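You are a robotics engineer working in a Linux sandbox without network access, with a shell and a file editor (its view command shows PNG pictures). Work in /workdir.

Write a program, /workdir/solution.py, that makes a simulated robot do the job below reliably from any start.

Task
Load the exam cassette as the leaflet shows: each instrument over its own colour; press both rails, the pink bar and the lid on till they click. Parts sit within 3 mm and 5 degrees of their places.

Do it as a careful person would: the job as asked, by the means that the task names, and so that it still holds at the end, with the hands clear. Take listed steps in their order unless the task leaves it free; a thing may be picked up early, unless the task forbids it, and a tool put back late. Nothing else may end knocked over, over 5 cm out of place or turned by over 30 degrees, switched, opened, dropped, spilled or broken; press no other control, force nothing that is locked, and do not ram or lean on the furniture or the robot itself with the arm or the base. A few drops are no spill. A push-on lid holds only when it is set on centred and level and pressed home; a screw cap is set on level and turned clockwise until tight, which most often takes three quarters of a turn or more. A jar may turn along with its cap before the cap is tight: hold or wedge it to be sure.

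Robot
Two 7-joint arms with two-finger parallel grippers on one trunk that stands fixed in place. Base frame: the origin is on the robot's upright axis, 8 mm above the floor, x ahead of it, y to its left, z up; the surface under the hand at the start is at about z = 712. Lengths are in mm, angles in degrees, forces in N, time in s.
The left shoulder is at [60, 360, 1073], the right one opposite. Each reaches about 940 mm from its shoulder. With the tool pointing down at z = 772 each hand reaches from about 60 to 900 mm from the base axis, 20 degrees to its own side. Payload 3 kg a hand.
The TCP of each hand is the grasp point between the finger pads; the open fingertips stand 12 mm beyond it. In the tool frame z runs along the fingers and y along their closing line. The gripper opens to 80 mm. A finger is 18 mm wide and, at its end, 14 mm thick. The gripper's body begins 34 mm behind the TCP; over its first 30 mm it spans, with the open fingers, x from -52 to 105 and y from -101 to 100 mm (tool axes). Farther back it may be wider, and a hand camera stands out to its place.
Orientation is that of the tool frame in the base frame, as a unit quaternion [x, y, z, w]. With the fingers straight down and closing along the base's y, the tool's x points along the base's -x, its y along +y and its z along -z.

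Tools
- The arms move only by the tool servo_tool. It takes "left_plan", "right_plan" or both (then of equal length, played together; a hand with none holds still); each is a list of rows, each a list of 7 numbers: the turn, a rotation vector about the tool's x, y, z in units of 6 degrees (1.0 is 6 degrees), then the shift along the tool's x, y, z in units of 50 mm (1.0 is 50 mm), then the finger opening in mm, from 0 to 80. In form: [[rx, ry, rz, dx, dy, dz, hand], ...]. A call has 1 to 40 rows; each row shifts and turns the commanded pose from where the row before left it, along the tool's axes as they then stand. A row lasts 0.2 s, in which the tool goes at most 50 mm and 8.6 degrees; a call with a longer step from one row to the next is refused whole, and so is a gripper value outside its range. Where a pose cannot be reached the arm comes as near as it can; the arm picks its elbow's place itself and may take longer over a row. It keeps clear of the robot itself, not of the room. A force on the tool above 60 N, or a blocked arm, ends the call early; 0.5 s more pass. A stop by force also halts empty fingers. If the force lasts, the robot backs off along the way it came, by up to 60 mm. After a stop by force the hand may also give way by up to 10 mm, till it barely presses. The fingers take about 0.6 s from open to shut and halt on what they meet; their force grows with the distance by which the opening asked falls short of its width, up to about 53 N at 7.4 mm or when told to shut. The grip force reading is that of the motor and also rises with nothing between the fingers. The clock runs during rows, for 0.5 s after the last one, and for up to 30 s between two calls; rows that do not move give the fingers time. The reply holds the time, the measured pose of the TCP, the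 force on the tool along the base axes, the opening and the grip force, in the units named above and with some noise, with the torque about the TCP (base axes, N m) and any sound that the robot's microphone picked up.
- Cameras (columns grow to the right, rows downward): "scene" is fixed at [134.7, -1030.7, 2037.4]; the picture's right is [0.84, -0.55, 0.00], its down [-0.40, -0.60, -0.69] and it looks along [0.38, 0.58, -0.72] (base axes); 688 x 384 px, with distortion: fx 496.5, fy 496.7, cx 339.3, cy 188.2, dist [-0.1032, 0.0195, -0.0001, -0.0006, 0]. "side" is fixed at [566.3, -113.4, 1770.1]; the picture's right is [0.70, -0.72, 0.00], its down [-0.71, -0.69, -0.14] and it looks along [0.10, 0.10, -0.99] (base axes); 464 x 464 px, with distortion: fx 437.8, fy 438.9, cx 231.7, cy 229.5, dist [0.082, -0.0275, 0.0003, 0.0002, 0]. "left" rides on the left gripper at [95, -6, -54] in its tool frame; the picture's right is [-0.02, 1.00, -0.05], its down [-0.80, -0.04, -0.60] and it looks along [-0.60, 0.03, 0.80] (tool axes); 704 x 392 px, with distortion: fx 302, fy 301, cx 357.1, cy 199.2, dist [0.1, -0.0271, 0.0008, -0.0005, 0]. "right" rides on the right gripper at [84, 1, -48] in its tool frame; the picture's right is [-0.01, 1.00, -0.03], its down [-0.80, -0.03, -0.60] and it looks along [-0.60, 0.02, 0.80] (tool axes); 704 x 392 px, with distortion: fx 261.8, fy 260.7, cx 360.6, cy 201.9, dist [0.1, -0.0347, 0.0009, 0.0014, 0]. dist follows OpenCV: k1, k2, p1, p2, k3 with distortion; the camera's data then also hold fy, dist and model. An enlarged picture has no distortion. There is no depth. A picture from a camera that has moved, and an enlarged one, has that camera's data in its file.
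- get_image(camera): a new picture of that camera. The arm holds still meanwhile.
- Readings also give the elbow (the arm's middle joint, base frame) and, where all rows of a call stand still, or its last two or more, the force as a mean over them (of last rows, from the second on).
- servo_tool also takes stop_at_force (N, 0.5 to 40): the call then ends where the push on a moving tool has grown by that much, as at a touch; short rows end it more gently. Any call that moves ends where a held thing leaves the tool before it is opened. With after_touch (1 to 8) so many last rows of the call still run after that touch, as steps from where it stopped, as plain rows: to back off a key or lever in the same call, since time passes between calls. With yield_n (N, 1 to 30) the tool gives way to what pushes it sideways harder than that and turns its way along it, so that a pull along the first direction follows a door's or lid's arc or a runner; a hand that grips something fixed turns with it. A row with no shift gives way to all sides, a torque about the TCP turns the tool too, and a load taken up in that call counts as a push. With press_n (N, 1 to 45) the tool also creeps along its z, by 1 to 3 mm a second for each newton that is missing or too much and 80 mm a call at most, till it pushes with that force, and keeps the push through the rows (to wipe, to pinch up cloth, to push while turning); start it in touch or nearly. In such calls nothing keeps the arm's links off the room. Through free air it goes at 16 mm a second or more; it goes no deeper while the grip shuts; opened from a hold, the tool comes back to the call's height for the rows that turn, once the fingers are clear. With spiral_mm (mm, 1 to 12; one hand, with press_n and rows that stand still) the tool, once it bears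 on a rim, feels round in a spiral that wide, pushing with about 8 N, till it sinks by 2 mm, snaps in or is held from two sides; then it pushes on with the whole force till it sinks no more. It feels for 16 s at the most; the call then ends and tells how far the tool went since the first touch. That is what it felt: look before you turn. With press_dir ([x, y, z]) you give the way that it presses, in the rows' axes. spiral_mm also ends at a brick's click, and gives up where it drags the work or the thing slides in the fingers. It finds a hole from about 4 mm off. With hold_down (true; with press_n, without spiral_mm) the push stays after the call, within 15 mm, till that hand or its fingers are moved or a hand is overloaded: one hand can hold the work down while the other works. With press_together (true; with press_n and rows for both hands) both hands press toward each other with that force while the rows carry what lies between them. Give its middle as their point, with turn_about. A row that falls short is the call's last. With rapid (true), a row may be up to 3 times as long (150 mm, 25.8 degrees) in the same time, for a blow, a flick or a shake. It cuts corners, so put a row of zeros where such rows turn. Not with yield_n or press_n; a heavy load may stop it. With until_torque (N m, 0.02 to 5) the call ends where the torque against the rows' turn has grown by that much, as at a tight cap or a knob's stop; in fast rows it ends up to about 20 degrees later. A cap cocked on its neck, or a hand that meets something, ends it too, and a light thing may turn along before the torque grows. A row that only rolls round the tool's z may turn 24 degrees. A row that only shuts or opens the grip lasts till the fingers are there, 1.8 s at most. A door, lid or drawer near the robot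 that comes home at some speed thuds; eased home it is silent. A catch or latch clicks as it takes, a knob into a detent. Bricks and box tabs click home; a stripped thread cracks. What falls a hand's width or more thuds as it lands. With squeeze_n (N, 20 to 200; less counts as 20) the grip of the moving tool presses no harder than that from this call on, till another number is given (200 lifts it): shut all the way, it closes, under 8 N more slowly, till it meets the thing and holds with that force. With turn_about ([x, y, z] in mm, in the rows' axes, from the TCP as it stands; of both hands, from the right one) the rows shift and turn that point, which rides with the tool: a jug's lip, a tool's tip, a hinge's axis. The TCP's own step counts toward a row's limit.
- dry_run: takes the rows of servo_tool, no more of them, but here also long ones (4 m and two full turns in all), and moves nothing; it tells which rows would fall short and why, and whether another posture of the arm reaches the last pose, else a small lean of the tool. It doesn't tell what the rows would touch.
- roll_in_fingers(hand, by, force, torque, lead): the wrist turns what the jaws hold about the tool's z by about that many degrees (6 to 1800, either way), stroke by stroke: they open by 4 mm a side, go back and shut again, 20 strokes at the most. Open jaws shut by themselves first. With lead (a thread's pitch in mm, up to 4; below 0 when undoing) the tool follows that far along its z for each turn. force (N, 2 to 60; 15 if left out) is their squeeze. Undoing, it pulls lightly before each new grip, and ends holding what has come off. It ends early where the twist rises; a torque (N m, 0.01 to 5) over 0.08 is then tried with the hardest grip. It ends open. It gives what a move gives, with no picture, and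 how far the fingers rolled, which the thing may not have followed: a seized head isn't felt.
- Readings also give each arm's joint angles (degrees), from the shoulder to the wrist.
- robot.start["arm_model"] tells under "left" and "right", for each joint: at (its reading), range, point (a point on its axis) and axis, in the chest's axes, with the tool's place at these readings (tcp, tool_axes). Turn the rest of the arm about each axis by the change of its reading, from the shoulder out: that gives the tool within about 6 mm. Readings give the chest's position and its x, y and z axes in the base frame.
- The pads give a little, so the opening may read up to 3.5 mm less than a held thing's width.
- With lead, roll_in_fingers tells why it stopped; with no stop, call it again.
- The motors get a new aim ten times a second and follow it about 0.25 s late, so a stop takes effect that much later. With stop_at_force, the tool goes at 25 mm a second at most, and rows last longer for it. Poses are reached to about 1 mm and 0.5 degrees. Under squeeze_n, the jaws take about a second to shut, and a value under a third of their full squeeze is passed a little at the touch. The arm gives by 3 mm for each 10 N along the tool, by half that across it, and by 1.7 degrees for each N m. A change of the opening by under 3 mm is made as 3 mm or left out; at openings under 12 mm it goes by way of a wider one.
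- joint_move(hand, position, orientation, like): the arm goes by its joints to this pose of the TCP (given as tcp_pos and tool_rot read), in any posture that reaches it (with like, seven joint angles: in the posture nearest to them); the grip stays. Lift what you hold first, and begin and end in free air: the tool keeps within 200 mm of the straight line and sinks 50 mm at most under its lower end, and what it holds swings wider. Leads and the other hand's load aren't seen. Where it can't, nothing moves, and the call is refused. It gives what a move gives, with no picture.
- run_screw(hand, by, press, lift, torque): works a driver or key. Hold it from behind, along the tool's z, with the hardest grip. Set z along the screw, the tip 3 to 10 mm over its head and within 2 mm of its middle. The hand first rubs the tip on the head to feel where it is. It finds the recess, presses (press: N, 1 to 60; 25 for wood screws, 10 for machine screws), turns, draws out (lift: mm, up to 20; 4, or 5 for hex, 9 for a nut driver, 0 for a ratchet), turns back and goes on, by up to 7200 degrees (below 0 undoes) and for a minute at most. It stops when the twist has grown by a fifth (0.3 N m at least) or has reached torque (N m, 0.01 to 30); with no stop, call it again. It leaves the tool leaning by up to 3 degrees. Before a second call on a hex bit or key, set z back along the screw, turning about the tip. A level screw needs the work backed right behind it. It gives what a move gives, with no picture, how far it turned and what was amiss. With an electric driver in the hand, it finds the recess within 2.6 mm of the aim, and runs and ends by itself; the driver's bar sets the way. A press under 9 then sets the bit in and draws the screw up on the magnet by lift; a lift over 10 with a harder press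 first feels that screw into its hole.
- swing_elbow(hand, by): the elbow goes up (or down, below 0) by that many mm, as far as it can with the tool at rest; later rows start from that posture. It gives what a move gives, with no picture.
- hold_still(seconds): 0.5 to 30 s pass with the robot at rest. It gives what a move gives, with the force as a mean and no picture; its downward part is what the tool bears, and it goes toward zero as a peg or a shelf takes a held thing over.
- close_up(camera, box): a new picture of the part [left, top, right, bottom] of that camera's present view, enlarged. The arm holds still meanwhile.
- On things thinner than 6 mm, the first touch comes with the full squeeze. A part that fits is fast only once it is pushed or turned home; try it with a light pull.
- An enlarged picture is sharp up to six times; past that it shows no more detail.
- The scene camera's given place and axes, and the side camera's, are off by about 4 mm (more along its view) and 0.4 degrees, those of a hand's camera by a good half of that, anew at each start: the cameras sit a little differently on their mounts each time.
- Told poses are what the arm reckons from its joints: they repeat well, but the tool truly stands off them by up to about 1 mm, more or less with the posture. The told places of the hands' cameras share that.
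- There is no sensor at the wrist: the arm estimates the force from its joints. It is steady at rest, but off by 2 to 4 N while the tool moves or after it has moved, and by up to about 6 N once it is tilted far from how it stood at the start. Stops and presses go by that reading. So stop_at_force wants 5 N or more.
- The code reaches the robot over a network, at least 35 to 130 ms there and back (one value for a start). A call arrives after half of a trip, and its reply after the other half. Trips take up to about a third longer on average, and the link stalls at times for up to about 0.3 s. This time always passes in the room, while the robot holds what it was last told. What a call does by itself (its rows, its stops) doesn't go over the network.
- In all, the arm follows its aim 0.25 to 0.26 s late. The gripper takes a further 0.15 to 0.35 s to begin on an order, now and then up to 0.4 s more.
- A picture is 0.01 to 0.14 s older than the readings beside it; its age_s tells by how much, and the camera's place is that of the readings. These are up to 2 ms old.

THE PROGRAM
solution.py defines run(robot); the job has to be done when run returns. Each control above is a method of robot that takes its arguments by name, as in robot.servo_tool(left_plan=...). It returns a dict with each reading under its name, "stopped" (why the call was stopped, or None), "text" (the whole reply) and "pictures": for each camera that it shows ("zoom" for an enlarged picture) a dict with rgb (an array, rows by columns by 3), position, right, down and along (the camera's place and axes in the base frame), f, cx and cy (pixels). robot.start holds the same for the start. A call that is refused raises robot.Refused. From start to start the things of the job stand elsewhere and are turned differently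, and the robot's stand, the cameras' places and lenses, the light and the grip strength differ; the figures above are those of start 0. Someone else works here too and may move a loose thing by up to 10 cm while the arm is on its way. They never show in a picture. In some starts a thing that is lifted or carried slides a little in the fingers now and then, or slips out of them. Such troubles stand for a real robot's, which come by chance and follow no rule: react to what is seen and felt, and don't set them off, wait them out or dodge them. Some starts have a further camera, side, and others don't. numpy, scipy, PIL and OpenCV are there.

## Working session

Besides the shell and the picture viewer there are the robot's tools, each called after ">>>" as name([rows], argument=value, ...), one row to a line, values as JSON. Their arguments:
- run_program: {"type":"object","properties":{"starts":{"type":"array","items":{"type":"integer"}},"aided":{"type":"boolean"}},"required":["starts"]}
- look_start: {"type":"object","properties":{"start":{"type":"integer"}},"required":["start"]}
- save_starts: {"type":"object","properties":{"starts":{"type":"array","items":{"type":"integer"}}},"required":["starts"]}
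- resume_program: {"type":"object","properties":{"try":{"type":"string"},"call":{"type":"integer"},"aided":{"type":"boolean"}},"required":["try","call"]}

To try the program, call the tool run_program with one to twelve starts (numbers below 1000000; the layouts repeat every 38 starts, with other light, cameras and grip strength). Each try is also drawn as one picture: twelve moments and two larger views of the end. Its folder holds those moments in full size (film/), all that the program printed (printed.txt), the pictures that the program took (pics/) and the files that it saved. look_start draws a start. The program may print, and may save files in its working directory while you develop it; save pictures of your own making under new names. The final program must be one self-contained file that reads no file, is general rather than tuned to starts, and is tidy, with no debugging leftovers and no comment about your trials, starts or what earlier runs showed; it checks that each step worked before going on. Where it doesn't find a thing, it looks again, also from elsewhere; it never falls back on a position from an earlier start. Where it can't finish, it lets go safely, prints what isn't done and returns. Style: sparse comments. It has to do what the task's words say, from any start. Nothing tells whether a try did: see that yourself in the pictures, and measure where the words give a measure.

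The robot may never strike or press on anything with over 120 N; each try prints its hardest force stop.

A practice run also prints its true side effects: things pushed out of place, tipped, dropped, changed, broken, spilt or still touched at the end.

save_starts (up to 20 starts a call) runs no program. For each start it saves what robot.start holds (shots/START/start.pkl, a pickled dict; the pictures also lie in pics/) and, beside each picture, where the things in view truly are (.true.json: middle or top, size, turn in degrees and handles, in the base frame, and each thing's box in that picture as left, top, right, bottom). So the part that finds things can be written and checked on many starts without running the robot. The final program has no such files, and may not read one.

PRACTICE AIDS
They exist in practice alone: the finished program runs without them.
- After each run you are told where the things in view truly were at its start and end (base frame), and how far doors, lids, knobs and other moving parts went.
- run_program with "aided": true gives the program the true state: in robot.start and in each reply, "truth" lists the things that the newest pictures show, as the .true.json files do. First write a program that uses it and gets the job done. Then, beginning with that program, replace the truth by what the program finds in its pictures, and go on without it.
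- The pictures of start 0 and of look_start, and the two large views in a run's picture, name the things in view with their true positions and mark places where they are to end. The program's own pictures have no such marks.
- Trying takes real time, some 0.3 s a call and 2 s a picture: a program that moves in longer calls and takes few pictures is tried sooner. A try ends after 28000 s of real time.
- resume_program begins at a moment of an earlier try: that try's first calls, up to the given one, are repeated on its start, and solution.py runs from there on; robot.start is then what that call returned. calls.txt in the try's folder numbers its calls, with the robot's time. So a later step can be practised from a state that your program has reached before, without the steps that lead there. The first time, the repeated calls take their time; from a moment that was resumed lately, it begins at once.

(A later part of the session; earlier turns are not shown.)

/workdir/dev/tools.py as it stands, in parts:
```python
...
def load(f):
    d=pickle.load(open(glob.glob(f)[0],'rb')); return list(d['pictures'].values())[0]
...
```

```bash
cd /workdir; ls; ls src dev runs; cat src/a_geom.py src/b_cam.py src/c_arm.py
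```

```text
dev
out
pics
runs
shots
solution.py
src
start0
dev:
ba0.pkl
ba0.py
ba1.pkl
ba1.py
base.py
lib.py
m1.py
m2.py
mont.py
show.py
summ.py
tools.py

runs:
003_start0
004_start0
005_start0
006_start0
007_start0
008_start0
008_start1
008_start13
008_start19
008_start20
008_start28
008_start4
008_start45

src:
a_geom.py
b_cam.py
c_arm.py
d_fit.py
e_shapes.py
"""Loads the exam cassette: two rails, eight instruments, the hold-down bar and the lid."""
import itertools

import cv2
import numpy as np
from scipy.optimize import least_squares, linear_sum_assignment
from scipy.spatial.transform import Rotation

X, Y, Z = np.eye(3)


# ---------------------------------------------------------------- geometry

def vec(*values):
    return np.array(values, float)


def norm(v):
    return np.linalg.norm(v, axis=-1)


def unit(v):
    return v / np.maximum(norm(v), 1e-9)[..., None]


def flat(v):
    return v * vec(1, 1, 0)


def turn(degrees):
    return Rotation.from_rotvec(degrees, degrees=True).as_matrix()


def turn_of(R):
    return Rotation.from_matrix(R).as_rotvec(degrees=True)


def heading(v):
    return np.degrees(np.arctan2(v[1], v[0]))


def wrap(angle, period=360):
    return (angle + period / 2) % period - period / 2


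def swing(a, b):
    """The shortest turn, as a rotation vector, that takes direction a to direction b."""
    axis = np.cross(a, b)
    return unit(axis) * np.degrees(np.arctan2(norm(axis), a @ b))


def grid(xs, ys, zs):
    return np.array(list(itertools.product(xs, ys, zs)), float)


class Pose:
    def __init__(self, p=(0, 0, 0), R=None):
        self.p = np.array(p, float)
        self.R = np.eye(3) if R is None else R
        self.x, self.y, self.z = self.R.T

    def __call__(self, points):
        return np.asarray(points, float) @ self.R.T + self.p

    def __mul__(self, other):
        return Pose(self(other.p), self.R @ other.R)

    def __add__(self, shift):
        return Pose(self.p + shift, self.R)

    def inv(self):
        return Pose(-self.p @ self.R, self.R.T)

    def local(self, points):
        return (points - self.p) @ self.R

    def nudged(self, six):
        return self * Pose(six[:3], turn(six[3:6]))

    def turned(self, degrees, about=None):
        about = self.p if about is None else about
        R = turn(degrees)
        return Pose(about + R @ (self.p - about), R @ self.R)


def level(p, yaw):
    return Pose(p, turn(Z * yaw))


# ---------------------------------------------------------------- cameras

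def told_pose(picture):
    axes = np.column_stack([picture["right"], picture["down"], picture["along"]])
    return Pose(picture["position"], Rotation.from_matrix(axes).as_matrix())


def to_pixels(lens, points):
    depth = np.maximum(points[..., 2], 1)
    x, y = points[..., 0] / depth, points[..., 1] / depth
    if "dist" in lens:
        k1, k2, p1, p2, k3 = lens["dist"]
        r = np.minimum(x * x + y * y, 3)
        gain = 1 + r * (k1 + r * (k2 + r * k3))
        x, y = (x * gain + 2 * p1 * x * y + p2 * (r + 2 * x * x),
                y * gain + 2 * p2 * x * y + p1 * (r + 2 * y * y))
    return np.stack([lens["cx"] + lens["f"] * x, lens["cy"] + lens.get("fy", lens["f"]) * y], -1)


def balanced(rgb):
    """The picture scaled so that its prevailing light grey becomes (1, 1, 1)."""
    pixels = rgb[::4, ::4].reshape(-1, 3) + 1.0
    pixels = pixels[pixels.max(1) < 250] if (pixels.max(1) < 250).mean() > 0.2 else pixels
    pixels = pixels[pixels.min(1) >= np.percentile(pixels.min(1), 65)]
    tint = np.log(pixels / pixels[:, 1:2])
    grey = np.median(tint, 0)
    for width in (0.12, 0.08, 0.05):
        weight = np.exp(-(norm(tint - grey) / width) ** 2) + 1e-9
        grey = weight @ tint / weight.sum()
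    return (rgb / (weight @ pixels / weight.sum())).astype(np.float32)


class View:
    """One picture, with the place of the camera and of the hand that carries it."""

    def __init__(self, picture, fix=None, tool=None, gap=80):
        self.lens, self.tool, self.gap = picture, tool, gap
        self.fix = np.zeros(6) if fix is None else fix
        self.told = told_pose(picture)
        self.rgb = cv2.GaussianBlur(balanced(picture["rgb"]), (0, 0), 0.7)
        self.size = vec(*self.rgb.shape[1::-1])

    @property
    def pose(self):
        return self.told.nudged(self.fix)

    def project(self, points):
        return to_pixels(self.lens, self.pose.local(points))

    def shows(self, points, border=3):
        uv = self.project(points)
        ahead = self.pose.local(points)[..., 2] > 10
        return ahead & (uv >= border).all(-1) & (uv < self.size - border - 1).all(-1)

    def sample(self, uv):
        maps = np.atleast_2d(uv[..., 0]).astype(np.float32), np.atleast_2d(uv[..., 1]).astype(np.float32)
        colours = cv2.remap(self.rgb, *maps, cv2.INTER_LINEAR, borderMode=cv2.BORDER_REPLICATE)
        return colours.reshape(*uv.shape[:-1], 3)

    def colour_at(self, points):
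        return np.where(self.shows(points, 0)[..., None], self.sample(self.project(points)), 1)


class Camera:
    def __init__(self, robot, name, tool):
        self.robot, self.name = robot, name
        self.lens = robot.start["pictures"][name]
        self.mount = tool.inv() * told_pose(self.lens)
        self.fix = np.zeros(6)


# ---------------------------------------------------------------- arms

DOWN = turn(Y * 180)
TIP = 12
HAND_CORNERS = np.vstack([grid([-9, 9], [-20, 20], [TIP]), grid([-32, 32], [-101, 101], [-34]),
                          grid([-52, 108], [-25, 25], [-34])])


def aim(yaw, direction=-Z):
    """Tool axes with the fingers along direction; at yaw 0 the camera is on the robot's side."""
    return turn(swing(-Z, unit(direction))) @ turn(Z * yaw) @ DOWN


class Arm:
    STRETCH = 712
    WRIST_BACK, WRIST_ASIDE = 207, 88

    def __init__(self, robot, side):
        self.robot, self.side = robot, side
        self.sign = 1 if side == "left" else -1
        self.shoulder = vec(*robot.start["chest position"]) + robot.start["arm_model"][side]["point"][0]
        self.read(robot.start)
        self.goal = self.pose
        self.opening = 80
        self.camera = Camera(robot, side, self.pose)

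    def read(self, reply):
        side = self.side
        self.pose = Pose(reply[side + "_tcp_pos"], Rotation.from_quat(reply[side + "_tool_rot"]).as_matrix())
        self.force = vec(*reply[side + "_ft_force"])
        self.gap = reply[side + "_finger_gap"]
        self.stopped = reply["stopped"]
        self.text = reply["text"]

    def slack(self, pose):
        """How much farther the arm could stretch at this tool pose."""
        to_shoulder = pose.local(self.shoulder) + Z * self.WRIST_BACK
        return self.STRETCH - np.hypot(to_shoulder[2], norm(to_shoulder[:2]) - self.WRIST_ASIDE)

    def outward(self, p):
        return unit(flat(p - self.shoulder))

    def twist(self, pose):
        """The lean of the tool, its yaw within the wrist's range, and how far that is from mid-range."""
        lean = swing(-Z, pose.z)
        middle = heading(self.outward(pose.p - pose.z * self.WRIST_BACK)) - 45 * self.sign
        off = wrap(heading(-turn(-lean) @ pose.x) - middle)
        return lean, middle + off, abs(off)

    def can(self, *poses, spare=0):
        return all(self.slack(pose) >= spare and self.twist(pose)[2] < 152 for pose in poses)

    def rows(self, poses, step):
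        rows, at = [], self.goal
        for pose in poses:
            start = at
            (lean0, yaw0, _), (lean1, yaw1, _) = self.twist(start), self.twist(pose)
            count = int(max(norm(pose.p - start.p) / step, np.hypot(norm(lean1 - lean0), yaw1 - yaw0) / 7)) + 1
            for t in np.arange(1, count + 1) / count:
                R = turn(lean0 + t * (lean1 - lean0)) @ aim(yaw0 + t * (yaw1 - yaw0))
                to = Pose(start.p + t * (pose.p - start.p), R)
                delta = at.inv() * to
                rows.append([*turn_of(delta.R) / 6, *delta.p / 50, self.opening])
                at = to
        self.goal = at
        return rows

    def still(self, count):
        return [[0, 0, 0, 0, 0, 0, self.opening]] * count

    def play(self, rows, **options):
        for first in range(0, len(rows), 40):
            plan = [[float(v) for v in row] for row in rows[first:first + 40]]
            self.read(self.robot.servo_tool(**{self.side + "_plan": plan}, **options))
            if self.stopped:
                break

    def move(self, *poses, step=40, opening=None, settle=1):
        if opening is not None:
            self.opening = opening
        self.play(self.rows(poses, step) + self.still(settle))
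        miss = self.pose.p - self.goal.p
        if self.stopped or norm(miss) > 2.5:
            print('MISS', self.side, np.round(miss, 1), self.text[-400:])
            self.goal = self.pose

    def view_pose(self, target, distance, yaw, floor, lean=0, angle=27):
        """A reachable tool pose whose camera sees target, clear of the fingers."""
        sight = self.camera.mount.p + distance * turn(-Y * angle) @ Z
        for extra in range(0, 60, 4):
            out = self.outward(target)
            R = aim(yaw, -Z + out * np.tan(np.radians(lean + extra)))
            pose = Pose(target - R @ sight, R)
            pose = pose + Z * max(0, floor - pose(HAND_CORNERS)[:, 2].min())
            if self.can(pose, spare=8):
                return pose
        return None
```

```bash
cd /workdir; cat src/d_fit.py src/e_shapes.py; cat dev/lib.py dev/ba1.py dev/show.py dev/mont.py; tail -n 90 solution.py
```

```text
# ---------------------------------------------------------------- fitting shapes to pictures

def line(a, b, outward, count, kind=0):
    """Edge samples between a and b, as rows of point, tangent, outward direction and kind."""
    a, b = vec(*a), vec(*b)
    points = a + (np.arange(count)[:, None] + 0.5) / count * (b - a)
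    return np.hstack([points, np.tile([*unit(b - a), *outward, kind], (count, 1))])


def frame(centre, a, b, counts, kind=0, sense=1):
    """Edge samples round a level rectangle with half sides a and b."""
    c, rows = vec(*centre), []
    for s in (-1, 1):
        rows.append(line(c + vec(-0.85 * a, s * b, 0), c + vec(0.85 * a, s * b, 0), Y * s * sense, counts[0], kind))
        rows.append(line(c + vec(s * a, -0.85 * b, 0), c + vec(s * a, 0.85 * b, 0), X * s * sense, counts[1], kind))
    return np.vstack(rows)


def box(low, high):
    """A convex block, as rows (normal, offset) of its faces."""
    return np.column_stack([np.vstack([np.eye(3), -np.eye(3)]), [*high, *-vec(*low)]])


def hidden(blocks, eye, points, beyond=1.0):
    """Which of the sight lines from eye to points pass through a block."""
    result = np.zeros(len(points), bool)
    for block in blocks:
        rate = (points - eye) @ block[:, :3].T
        t = (block[:, 3] - block[:, :3] @ eye) / np.where(abs(rate) < 1e-9, 1e-9, rate)
        enter = np.where(rate <= -1e-9, t, 0).max(1)
        leave = np.where(rate > -1e-9, t, beyond).min(1)
        result |= enter < np.minimum(leave, beyond) - 1e-4
    return result


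def in_sight(view, points, covers=()):
    """Which points the view shows, given the fingers and covers, a list of (blocks, pose)."""
    covers = list(covers)
    if view.tool is not None:
        half = view.gap / 2
        finger = [box((-10, half - 0.7, -7), (10, half + 16, 12.5)), box((-12, half + 6, -45), (12, half + 28, -5))]
        covers += [(finger, view.tool), (finger, view.tool * level((0, 0, 0), 180))]
    seen = view.shows(points)
    for blocks, pose in covers:
        seen &= ~hidden(blocks, pose.local(view.pose.p), pose.local(points))
    return seen


class Match:
    """Where one view shows the edges of a shape, sought within window mm of their places."""

    def __init__(self, view, shape, pose, window, covers=()):
        edges = shape.edges(pose.local(view.pose.p))
        edges = edges[in_sight(view, pose(edges[:, :3]), covers)]
        self.view, self.points, self.kind = view, edges[:, :3], edges[:, 9].astype(int)
        places = pose(self.points)
        uv = view.project(places)
        self.normal = unit(view.project(places + edges[:, 3:6] @ pose.R.T * 0.2) - uv)[:, ::-1] * vec(1, -1)
        outward = view.project(places + edges[:, 6:9] @ pose.R.T * 0.2) - uv
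        self.normal *= np.where((outward * self.normal).sum(1) < 0, -1, 1)[:, None]
        self.pixel = view.pose.local(places)[:, 2] / view.lens["f"]
        self.target, self.found = uv, np.zeros(len(uv), bool)
        if len(uv):
            self.search(shape, uv, window)

    def search(self, shape, uv, window):
        span = np.maximum(window / self.pixel, 3)
        t = np.linspace(-1, 1, 2 * int(np.clip(span.max() * 1.2, 10, 45)) + 1)
        offsets = t * span[:, None]
        normal = self.normal[:, None]
        spots = uv[:, None] + offsets[..., None] * normal
        inner, outer = self.view.sample(spots - 1.5 * normal), self.view.sample(spots + 1.5 * normal)
        strength = shape.strength(inner, outer, self.kind, window <= 1)
        best = (strength * (1 - 0.4 * t * t)).argmax(1)[:, None]
        peak = np.take_along_axis(strength, best, 1)
        weight = np.clip(strength - 0.6 * peak, 0, None) * (abs(offsets - np.take_along_axis(offsets, best, 1)) < 4)
        shift = (weight * offsets).sum(1) / (weight.sum(1) + 1e-9)
        self.target = uv + shift[:, None] * self.normal
        self.found = (peak[:, 0] > shape.faint) & (abs(t[best[:, 0]]) < 0.99)

    def misses(self, pose, scale=1.0):
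        gaps = self.view.project(pose(self.points * scale)) - self.target
        return ((gaps * self.normal).sum(1) * self.pixel)[self.found]


def solve(misses, x, give, width):
    """Robust Gauss-Newton steps; give is how far each unknown is expected to be from zero."""
    for _ in range(4):
        r = misses(x)
        J = np.column_stack([(misses(x + step) - r) / 1e-3 for step in np.eye(len(x)) * 1e-3])
        w = 0.5 / (1 + (r / width) ** 2) ** 2
        x = x - np.linalg.solve(J.T @ (J * w[:, None]) + np.diag(give ** -2.0), J.T @ (w * r) + x * give ** -2.0)
    return x


def agreement(matches, pose):
    """The share of the visible edges that the views show at their places."""
    hits = sum((abs(m.misses(pose)) < np.maximum(0.5, m.pixel[m.found])).sum() for m in matches)
    return hits / max(sum(len(m.found) for m in matches), 20)


def fit(shape, pose, views, give, windows=(5, 3, 1.5, 0.8), covers=()):
    x = np.zeros(6)
    for window in windows:
        matches = [Match(view, shape, pose.nudged(x), window, covers) for view in views]
        x = solve(lambda v: np.concatenate([m.misses(pose.nudged(v)) for m in matches]), x, vec(*give), window * 0.6)
    return pose.nudged(x), agreement(matches, pose.nudged(x))


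# ---------------------------------------------------------------- the parts (mm at scale 1)

COLOURS = {"red": (0.90, 0.24, 0.26), "orange": (1.20, 0.70, 0.28), "yellow": (1.25, 1.10, 0.28),
           "green": (0.35, 0.85, 0.50), "blue": (0.32, 0.58, 1.10), "purple": (0.70, 0.48, 1.00),
           "black": (0.20, 0.20, 0.21), "white": (1.25, 1.25, 1.27)}
PALETTE = np.array(list(COLOURS.values()))
SLOTS = (np.arange(8) - 3.5) * 24
RAIL_Y, FLOOR = 42.5, 4.0


class Pads:
    """The outline of the black finger pads, in the tool frame."""
    faint = 0.05

    def __init__(self, gap):
        rows = []
        for s in (-1, 1):
            y = lambda offset: s * (gap / 2 + offset)
            rows += [line((8.7, y(9.8), -4), (8.7, y(9.8), 6), Y * s, 14),
                     line((-6, y(8.7), -5.6), (6, y(8.7), -5.6), Y * s, 10, 1),
                     line((8.7, y(1.5), 9.5), (8.7, y(8), 9.5), Z, 8, 2),
                     line((-8.7, y(1.5), -5.6), (-8.7, y(7), -5.6), -Z, 8, 3)]
        self.rows = np.vstack(rows)

    def edges(self, eye):
        return self.rows

    @staticmethod
    def strength(inner, outer, kind, fine):
        return (outer - inner).mean(-1)


class Strip:
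    """The colour fields and rail outlines printed on the cassette's floor."""
    faint = 0.04

    def __init__(self, scale, order):
        rows = [frame((x, 0, FLOOR), 8.05, 27.05, (2, 7), i) for i, x in enumerate(SLOTS)]
        for y in (-RAIL_Y, RAIL_Y):
            rows += [frame((0, y, FLOOR), 93, 6.4, (14, 1), 8), frame((0, y, FLOOR), 90.8, 4.2, (14, 1), 8, -1)]
        self.rows = np.vstack(rows)
        self.rows[:, :3] *= scale
        self.steps = unit(np.vstack([PALETTE[list(order)] - vec(0.70, 0.73, 0.77), vec(-0.6, -0.1, -0.1)]))

    def edges(self, eye):
        return self.rows

    def strength(self, inner, outer, kind, fine):
        return ((inner - outer) * self.steps[kind][:, None]).sum(-1)


def walls(scale):
    a, b, h = vec(107, 93, 38) * scale
    return [box((-a, -b, 0), (a, 3 - b, h)), box((-a, b - 3, 0), (a, b, h)),
            box((-a, -b, 0), (3 - a, b, h)), box((a - 3, -b, 0), (a, b, h))]


import glob, pickle, sys, json
exec(''.join(open(f).read() for f in sorted(glob.glob('/workdir/src/*.py'))))
from show import mont
def log(s, run='008'):
    return pickle.load(open(f'/workdir/runs/{run}_start{s}/log.pkl','rb'))
def views(L):
    fix={'left':np.zeros(6),'right':np.zeros(6)}
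    V=[]
    for s in L['shots']:
        v=View(s['pic'],fix[s['side']],Pose(s['p'],s['R']),s['gap']); v.side=s['side']; v.tag=s['tag']; V.append(v)
    return V,fix
def truth(L,name): return [t for t in L['truth'] if name in t['name']]
np.set_printoptions(suppress=True,linewidth=200)
def rectv(v,o,ex,ey,xr,yr,s,g=10,gain=150):
    xs=np.arange(xr[0],xr[1],1/s); ys=np.arange(yr[1],yr[0],-1/s)
    A,B=np.meshgrid(xs,ys); im=np.clip(v.colour_at(o+A[...,None]*ex+B[...,None]*ey)*gain,0,255).astype(np.uint8)
    if g:
        for x in range(int(np.ceil(xr[0]/g))*g,int(xr[1]),g):
            for y in range(int(np.ceil(yr[0]/g))*g,int(yr[1]),g):
                cv2.drawMarker(im,(int((x-xr[0])*s),int((yr[1]-y)*s)),(255,0,0),cv2.MARKER_CROSS,5)
            cv2.putText(im,str(x),(int((x-xr[0])*s)-10,12),0,.4,(255,255,0))
        for y in range(int(np.ceil(yr[0]/g))*g,int(yr[1]),g): cv2.putText(im,str(y),(0,int((yr[1]-y)*s)+4),0,.4,(255,255,0))
    return im
from lib import *
def calibrate(W,F,fix,C0,k0,wins=(5,3,2,1,.7),fw=1):
    F.hand,F.tool=F.tool,None; x=np.zeros(11); give=vec(10,10,15,3,4,2.5,2.5,4,.25,.25,.25)
    def apply(x):
        fix[:]=x[5:]; return C0.nudged([*x[:3],0,0,x[3]]),k0*(1+x[4]/100)
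    for w in wins:
        C,k=apply(x)
        M=[Match(v,Strip(k,range(8)),C,w,[(walls(k),C)]) for v in W]
        P=Match(F,Pads(F.gap),F.hand,w)
        def f(x):
            C,k1=apply(x)
            return np.concatenate([m.misses(C,k1/k) for m in M]+[P.misses(F.hand)]*fw)
        x=solve(f,x,give,w*.6)
    C,k=apply(x)
    return C,k,M,P,x
if __name__=='__main__':
  res={}
  for st in (0,1,4,13,19,20,28,45):
    L=log(st); V,fix=views(L)
    c=truth(L,'exam cassette')[0]; k0=truth(L,'board')[0]['size'][0]/830
    C0=level([*c['centre'][:2],c['centre'][2]-19*k0],c['yaw'])
    for side in ('right','left'):
        W=[v for v in V if v.tag=='strip' and v.side==side]; F=[v for v in V if v.tag=='fingers' and v.side==side][0]
        C,k,M,P,x=calibrate(W,F,fix[side],C0,k0,fw=3)
        res[st,side]=(fix[side].copy(),C.p,C.R,k)
        r=P.misses(F.hand); kk=P.kind[P.found]
        print(st,side,np.round(x,2),np.round([np.median(abs(m.misses(C))) for m in M],2),'pads',np.round([np.median(r[kk==i]) for i in range(4)],2),round(agreement(M,C),2),round(agreement([P],F.hand),2))
        print('      single', [np.round(np.r_[C.local(q.p),turn_of(C.R.T@q.R)[2]],1).tolist() for q in [fit(Strip(k,range(8)),C,[v],(9,9,9,.01,.01,5),(2,1,.7),[(walls(k),C)])[0] for v in W]])
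  pickle.dump(res,open('dev/ba1.pkl','wb'))
import pickle, sys, numpy as np, cv2
def mont(ims, cols, f, sc=1.0):
    ims=[cv2.resize(i,None,fx=sc,fy=sc,interpolation=cv2.INTER_AREA) for i in ims]
    h=max(i.shape[0] for i in ims); w=max(i.shape[1] for i in ims)
    W=np.zeros((h*((len(ims)+cols-1)//cols),w*cols,3),np.uint8)
    for k,i in enumerate(ims): W[h*(k//cols):h*(k//cols)+i.shape[0],w*(k%cols):w*(k%cols)+i.shape[1]]=i
    cv2.imwrite(f,W[...,::-1])
if __name__=='__main__':
    ims=[]
    for s in (1,4,13,19,20,28,45):
        L=pickle.load(open(f'runs/008_start{s}/log.pkl','rb'))['shots']
        for i in (0,3,5,7 if s!=13 else 9,19): ims.append(L[i]['pic']['rgb'][::-1,::-1])
    print([(i,s['tag']) for i,s in enumerate(L)])
    mont(ims,5,'out/a.png',.56)
import sys
from PIL import Image
# mont.py out cols rot scale files...
out,cols,rot,sc=sys.argv[1],int(sys.argv[2]),int(sys.argv[3]),float(sys.argv[4]); fs=sys.argv[5:]
ims=[Image.open(f).convert('RGB').rotate(rot,expand=True) for f in fs]
ims=[i.resize((int(i.width*sc),int(i.height*sc)),Image.LANCZOS) for i in ims]
w=max(i.width for i in ims); h=max(i.height for i in ims)
W=Image.new('RGB',(w*cols,h*((len(ims)+cols-1)//cols)))
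for k,i in enumerate(ims): W.paste(i,(w*(k%cols),h*(k//cols)))
W.save(out)
            (lean0, yaw0, _), (lean1, yaw1, _) = self.twist(start), self.twist(pose)
            count = int(max(norm(pose.p - start.p) / step, np.hypot(norm(lean1 - lean0), yaw1 - yaw0) / 7)) + 1
            for t in np.arange(1, count + 1) / count:
                R = turn(lean0 + t * (lean1 - lean0)) @ aim(yaw0 + t * (yaw1 - yaw0))
                to = Pose(start.p + t * (pose.p - start.p), R)
                delta = at.inv() * to
                rows.append([*turn_of(delta.R) / 6, *delta.p / 50, self.opening])
                at = to
        self.goal = at
        return rows

    def still(self, count):
        return [[0, 0, 0, 0, 0, 0, self.opening]] * count

    def play(self, rows, **options):
        for first in range(0, len(rows), 40):
            plan = [[float(v) for v in row] for row in rows[first:first + 40]]
            self.read(self.robot.servo_tool(**{self.side + "_plan": plan}, **options))
            if self.stopped:
                break

    def move(self, *poses, step=40, opening=None, settle=1):
        if opening is not None:
            self.opening = opening
        self.play(self.rows(poses, step) + self.still(settle))
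        miss = self.pose.p - self.goal.p
        if self.stopped or norm(miss) > 2.5:
            print('MISS', self.side, np.round(miss, 1), self.text[-400:])
            self.goal = self.pose

    def view_pose(self, target, distance, yaw, floor, lean=0, angle=27):
        """A reachable tool pose whose camera sees target, clear of the fingers."""
        sight = self.camera.mount.p + distance * turn(-Y * angle) @ Z
        for extra in range(0, 60, 4):
            out = self.outward(target)
            R = aim(yaw, -Z + out * np.tan(np.radians(lean + extra)))
            pose = Pose(target - R @ sight, R)
            pose = pose + Z * max(0, floor - pose(HAND_CORNERS)[:, 2].min())
            if self.can(pose, spare=8):
                return pose
        return None


import pickle
def proj(c, pose, P):
    q = pose.local(P); x, y = q[:, 0] / q[:, 2], q[:, 1] / q[:, 2]
    return np.stack([c['cx'] + c['f'] * x, c['cy'] + c['fy'] * y], -1)
def run(robot):
    T = robot.start['truth']
    lid = [t for t in T if 'lid' in t['name']][0]
    k = lid['size'][0] / 213
    L = level([*lid['centre'][:2], lid['foot_top_z'][0]], lid['yaw'])
    C = L * Pose([-260 * k, -29 * k, 0])
    arms = {s: Arm(robot, s) for s in ('left', 'right')}
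    log = dict(truth=T, start={a: b for a, b in robot.start.items()}, shots=[])
    def shot(arm, tag, P=None):
        if P is None:
            pic = robot.get_image(camera=arm.side)['pictures'][arm.side]; box = None
        else:
            uv = proj(arm.camera.lens, arm.pose * arm.camera.mount, P)
            box = [int(v) for v in (*np.clip(uv.min(0), 0, [700, 388]), *np.clip(uv.max(0), 3, [703, 391]))]
            pic = robot.close_up(camera=arm.side, box=box)['pictures']['zoom']
        log['shots'].append(dict(tag=tag, side=arm.side, pic=pic, p=arm.pose.p, R=arm.pose.R, gap=arm.gap, box=box))
    y0 = heading(C.y); floor = C.p[2] + 55
    park = lambda a: Pose([450, 450 * a.sign, 950], aim(0))
    def look(arm, tag, target, d, yaw, P, lean=0):
        pose = arm.view_pose(target, d, yaw, floor, lean)
        if pose is None: print('no view', tag); return
        arm.move(pose, settle=2); shot(arm, tag, P)
    strip = C(grid([-105, 105], [-55, 55], [0]))
    l, r = arms['left'], arms['right']
    l.move(park(l))
    r.move(Pose([640, -180, 1020], aim(0)), settle=2); shot(r, 'over')
    for arm in (r, l):
        az = heading(arm.outward(C.p))
        for dy, d, lean in ((-60, 190, 0), (0, 260, 25), (60, 190, 0), (0, 170, 0)):
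            look(arm, 'strip', C.p, d, (az if dy else y0) + dy, strip, lean)
        shot(arm, 'fingers', arm.pose(grid([-12, 12], [-62, 62], [-12, 16])))
        if arm is r:
            look(r, 'lid', L.p, 220, y0, L(grid([-115, 115], [-100, 100], [0])))
            for t in T:
                if 'rail' in t['name'] or 'bar' in t['name']:
                    Q = level(t['centre'], t['yaw'])
                    look(r, t['name'], Q.p, 160, y0, Q(grid([-115, 115], [-30, 30], [0])))
                    look(r, t['name'] + ' along', Q.p, 230, y0 + 90 + wrap(t['yaw'] - y0 - 90, 180), None)
            r.move(park(r))
    K = C * Pose([-261 * k, -15, 13])
    look(l, 'rack', K.p, 200, y0, K(grid([-135, 135], [-85, 85], [0])))
    look(l, 'rack2', K.p, 200, y0 - 50, K(grid([-135, 135], [-85, 85], [0])))
    pickle.dump(log, open('log.pkl', 'wb'))
```

```bash
cd /workdir; ls start0/pics runs/004_start0/pics runs/005_start0/pics runs/006_start0/pics | grep -v json | tr '\n' ' '; ls shots/0 shots/0/pics; python3 - <<'E'
import pickle
L=pickle.load(open('runs/008_start0/log.pkl','rb'))
for t in L['truth']: print(t)
E
```

```text
runs/004_start0/pics: 000_left.png 000_right.png 000_scene.png 000_side.png 002_right.png 003_zoom.png 004_zoom.png 005_zoom.png 006_zoom.png 008_right.png 009_zoom.png 010_zoom.png 011_zoom.png 014_right.png 015_zoom.png 016_zoom.png 017_zoom.png 019_right.png 020_zoom.png 022_left.png 023_zoom.png  runs/005_start0/pics: 000_left.png 000_right.png 000_scene.png 000_side.png 002_left.png 003_zoom.png 004_zoom.png 005_zoom.png 006_zoom.png 007_zoom.png 008_zoom.png 012_right.png 014_right.png 018_right.png  runs/006_start0/pics: 000_left.png 000_right.png 000_scene.png 000_side.png 002_left.png 003_zoom.png 004_zoom.png 005_zoom.png 009_right.png 010_zoom.png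 011_zoom.png 012_zoom.png 014_right.png 015_zoom.png 017_right.png 019_zoom.png 021_right.png 022_zoom.png 026_left.png 027_zoom.png 030_left.png 031_zoom.png 033_left.png 034_zoom.png  start0/pics: 000_left.png 000_right.png 000_scene.png 000_side.png shots/0:
pics
start.pkl

shots/0/pics:
000_left.json
000_left.png
000_left.true.json
000_right.json
000_right.png
000_right.true.json
000_scene.json
000_scene.png
000_scene.true.json
000_side.json
000_side.png
000_side.true.json
{'name': 'mouth mirror', 'centre': [774.0, 184.0, 733.0], 'size': [17.0, 11.0, 139.0], 'yaw': -76.0, 'tilt': 90, 'foot_top_z': [727.0, 738.0]}
{'name': 'sickle explorer', 'centre': [741.0, 274.0, 733.0], 'size': [11.0, 11.0, 150.0], 'yaw': 104.0, 'tilt': 90, 'foot_top_z': [727.0, 738.0]}
{'name': 'pocket gauge', 'centre': [780.0, 120.0, 733.0], 'size': [11.0, 11.0, 150.0], 'yaw': -76.0, 'tilt': 90, 'foot_top_z': [727.0, 738.0]}
{'name': 'gum curette', 'centre': [733.0, 305.0, 733.0], 'size': [11.0, 11.0, 150.0], 'yaw': 104.0, 'tilt': 90, 'foot_top_z': [727.0, 738.0]}
{'name': 'spoon excavator', 'centre': [748.0, 243.0, 733.0], 'size': [11.0, 11.0, 150.0], 'yaw': -76.0, 'tilt': 90, 'foot_top_z': [727.0, 738.0]}
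{'name': 'amalgam packer', 'centre': [772.0, 151.0, 733.0], 'size': [11.0, 11.0, 150.0], 'yaw': -76.0, 'tilt': 90, 'foot_top_z': [727.0, 738.0]}
{'name': 'liner applicator', 'centre': [725.0, 335.0, 733.0], 'size': [11.0, 11.0, 150.0], 'yaw': 104.0, 'tilt': 90, 'foot_top_z': [727.0, 738.0]}
{'name': 'composite paddle', 'centre': [756.0, 212.0, 733.0], 'size': [11.0, 11.0, 150.0], 'yaw': -76.0, 'tilt': 90, 'foot_top_z': [727.0, 738.0]}
{'name': 'notched rail', 'centre': [730.0, -314.0, 726.0], 'size': [199.0, 12.0, 18.0], 'yaw': 110.0, 'tilt': 90, 'foot_top_z': [720.0, 731.0]}
{'name': 'notched rail', 'centre': [792.0, -301.0, 729.0], 'size': [199.0, 12.0, 18.0], 'yaw': -76.0, 'tilt': 0, 'foot_top_z': [720.0, 738.0]}
{'name': 'hold-down bar', 'centre': [688.0, -95.0, 725.0], 'size': [199.0, 13.0, 11.0], 'yaw': 104.0, 'tilt': 0, 'foot_top_z': [720.0, 730.0]}
{'name': 'slotted cassette lid', 'centre': [924.0, -267.0, 733.0], 'size': [213.0, 186.0, 27.0], 'yaw': -76.0, 'tilt': 0, 'foot_top_z': [720.0, 747.0]}
{'name': 'exam cassette', 'centre': [831.0, -22.0, 738.0], 'size': [206.0, 179.0, 37.0], 'yaw': -76.0, 'tilt': 0, 'foot_top_z': [720.0, 756.0]}
{'name': 'cassette set-up board', 'centre': [808.0, -28.0, 725.0], 'size': [799.0, 318.0, 26.0], 'yaw': -76.0, 'tilt': 0, 'foot_top_z': [712.0, 738.0]}
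```

View /workdir/start0/pics/000_right.png

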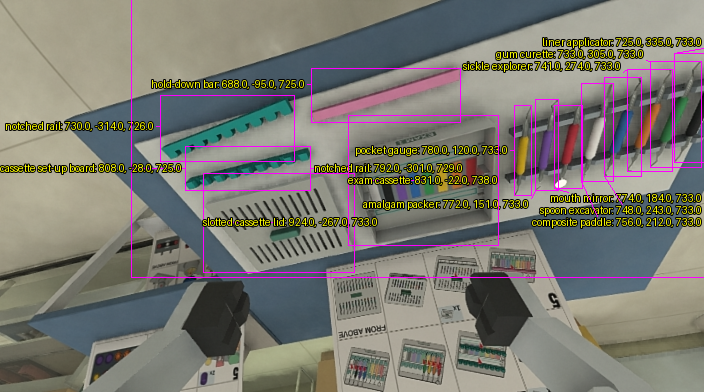

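```bash
cd /workdir; python3 dev/mont.py out/a.png 2 180 1 runs/004_start0/pics/009_zoom.png runs/004_start0/pics/010_zoom.png runs/004_start0/pics/011_zoom.png runs/006_start0/pics/015_zoom.png runs/006_start0/pics/019_zoom.png runs/004_start0/pics/017_zoom.png; python3 dev/mont.py out/b.png 2 180 1 runs/005_start0/pics/003_zoom.png runs/005_start0/pics/004_zoom.png runs/005_start0/pics/005_zoom.png runs/004_start0/pics/015_zoom.png runs/004_start0/pics/016_zoom.png runs/004_start0/pics/020_zoom.png
```

```text
(no output)
```

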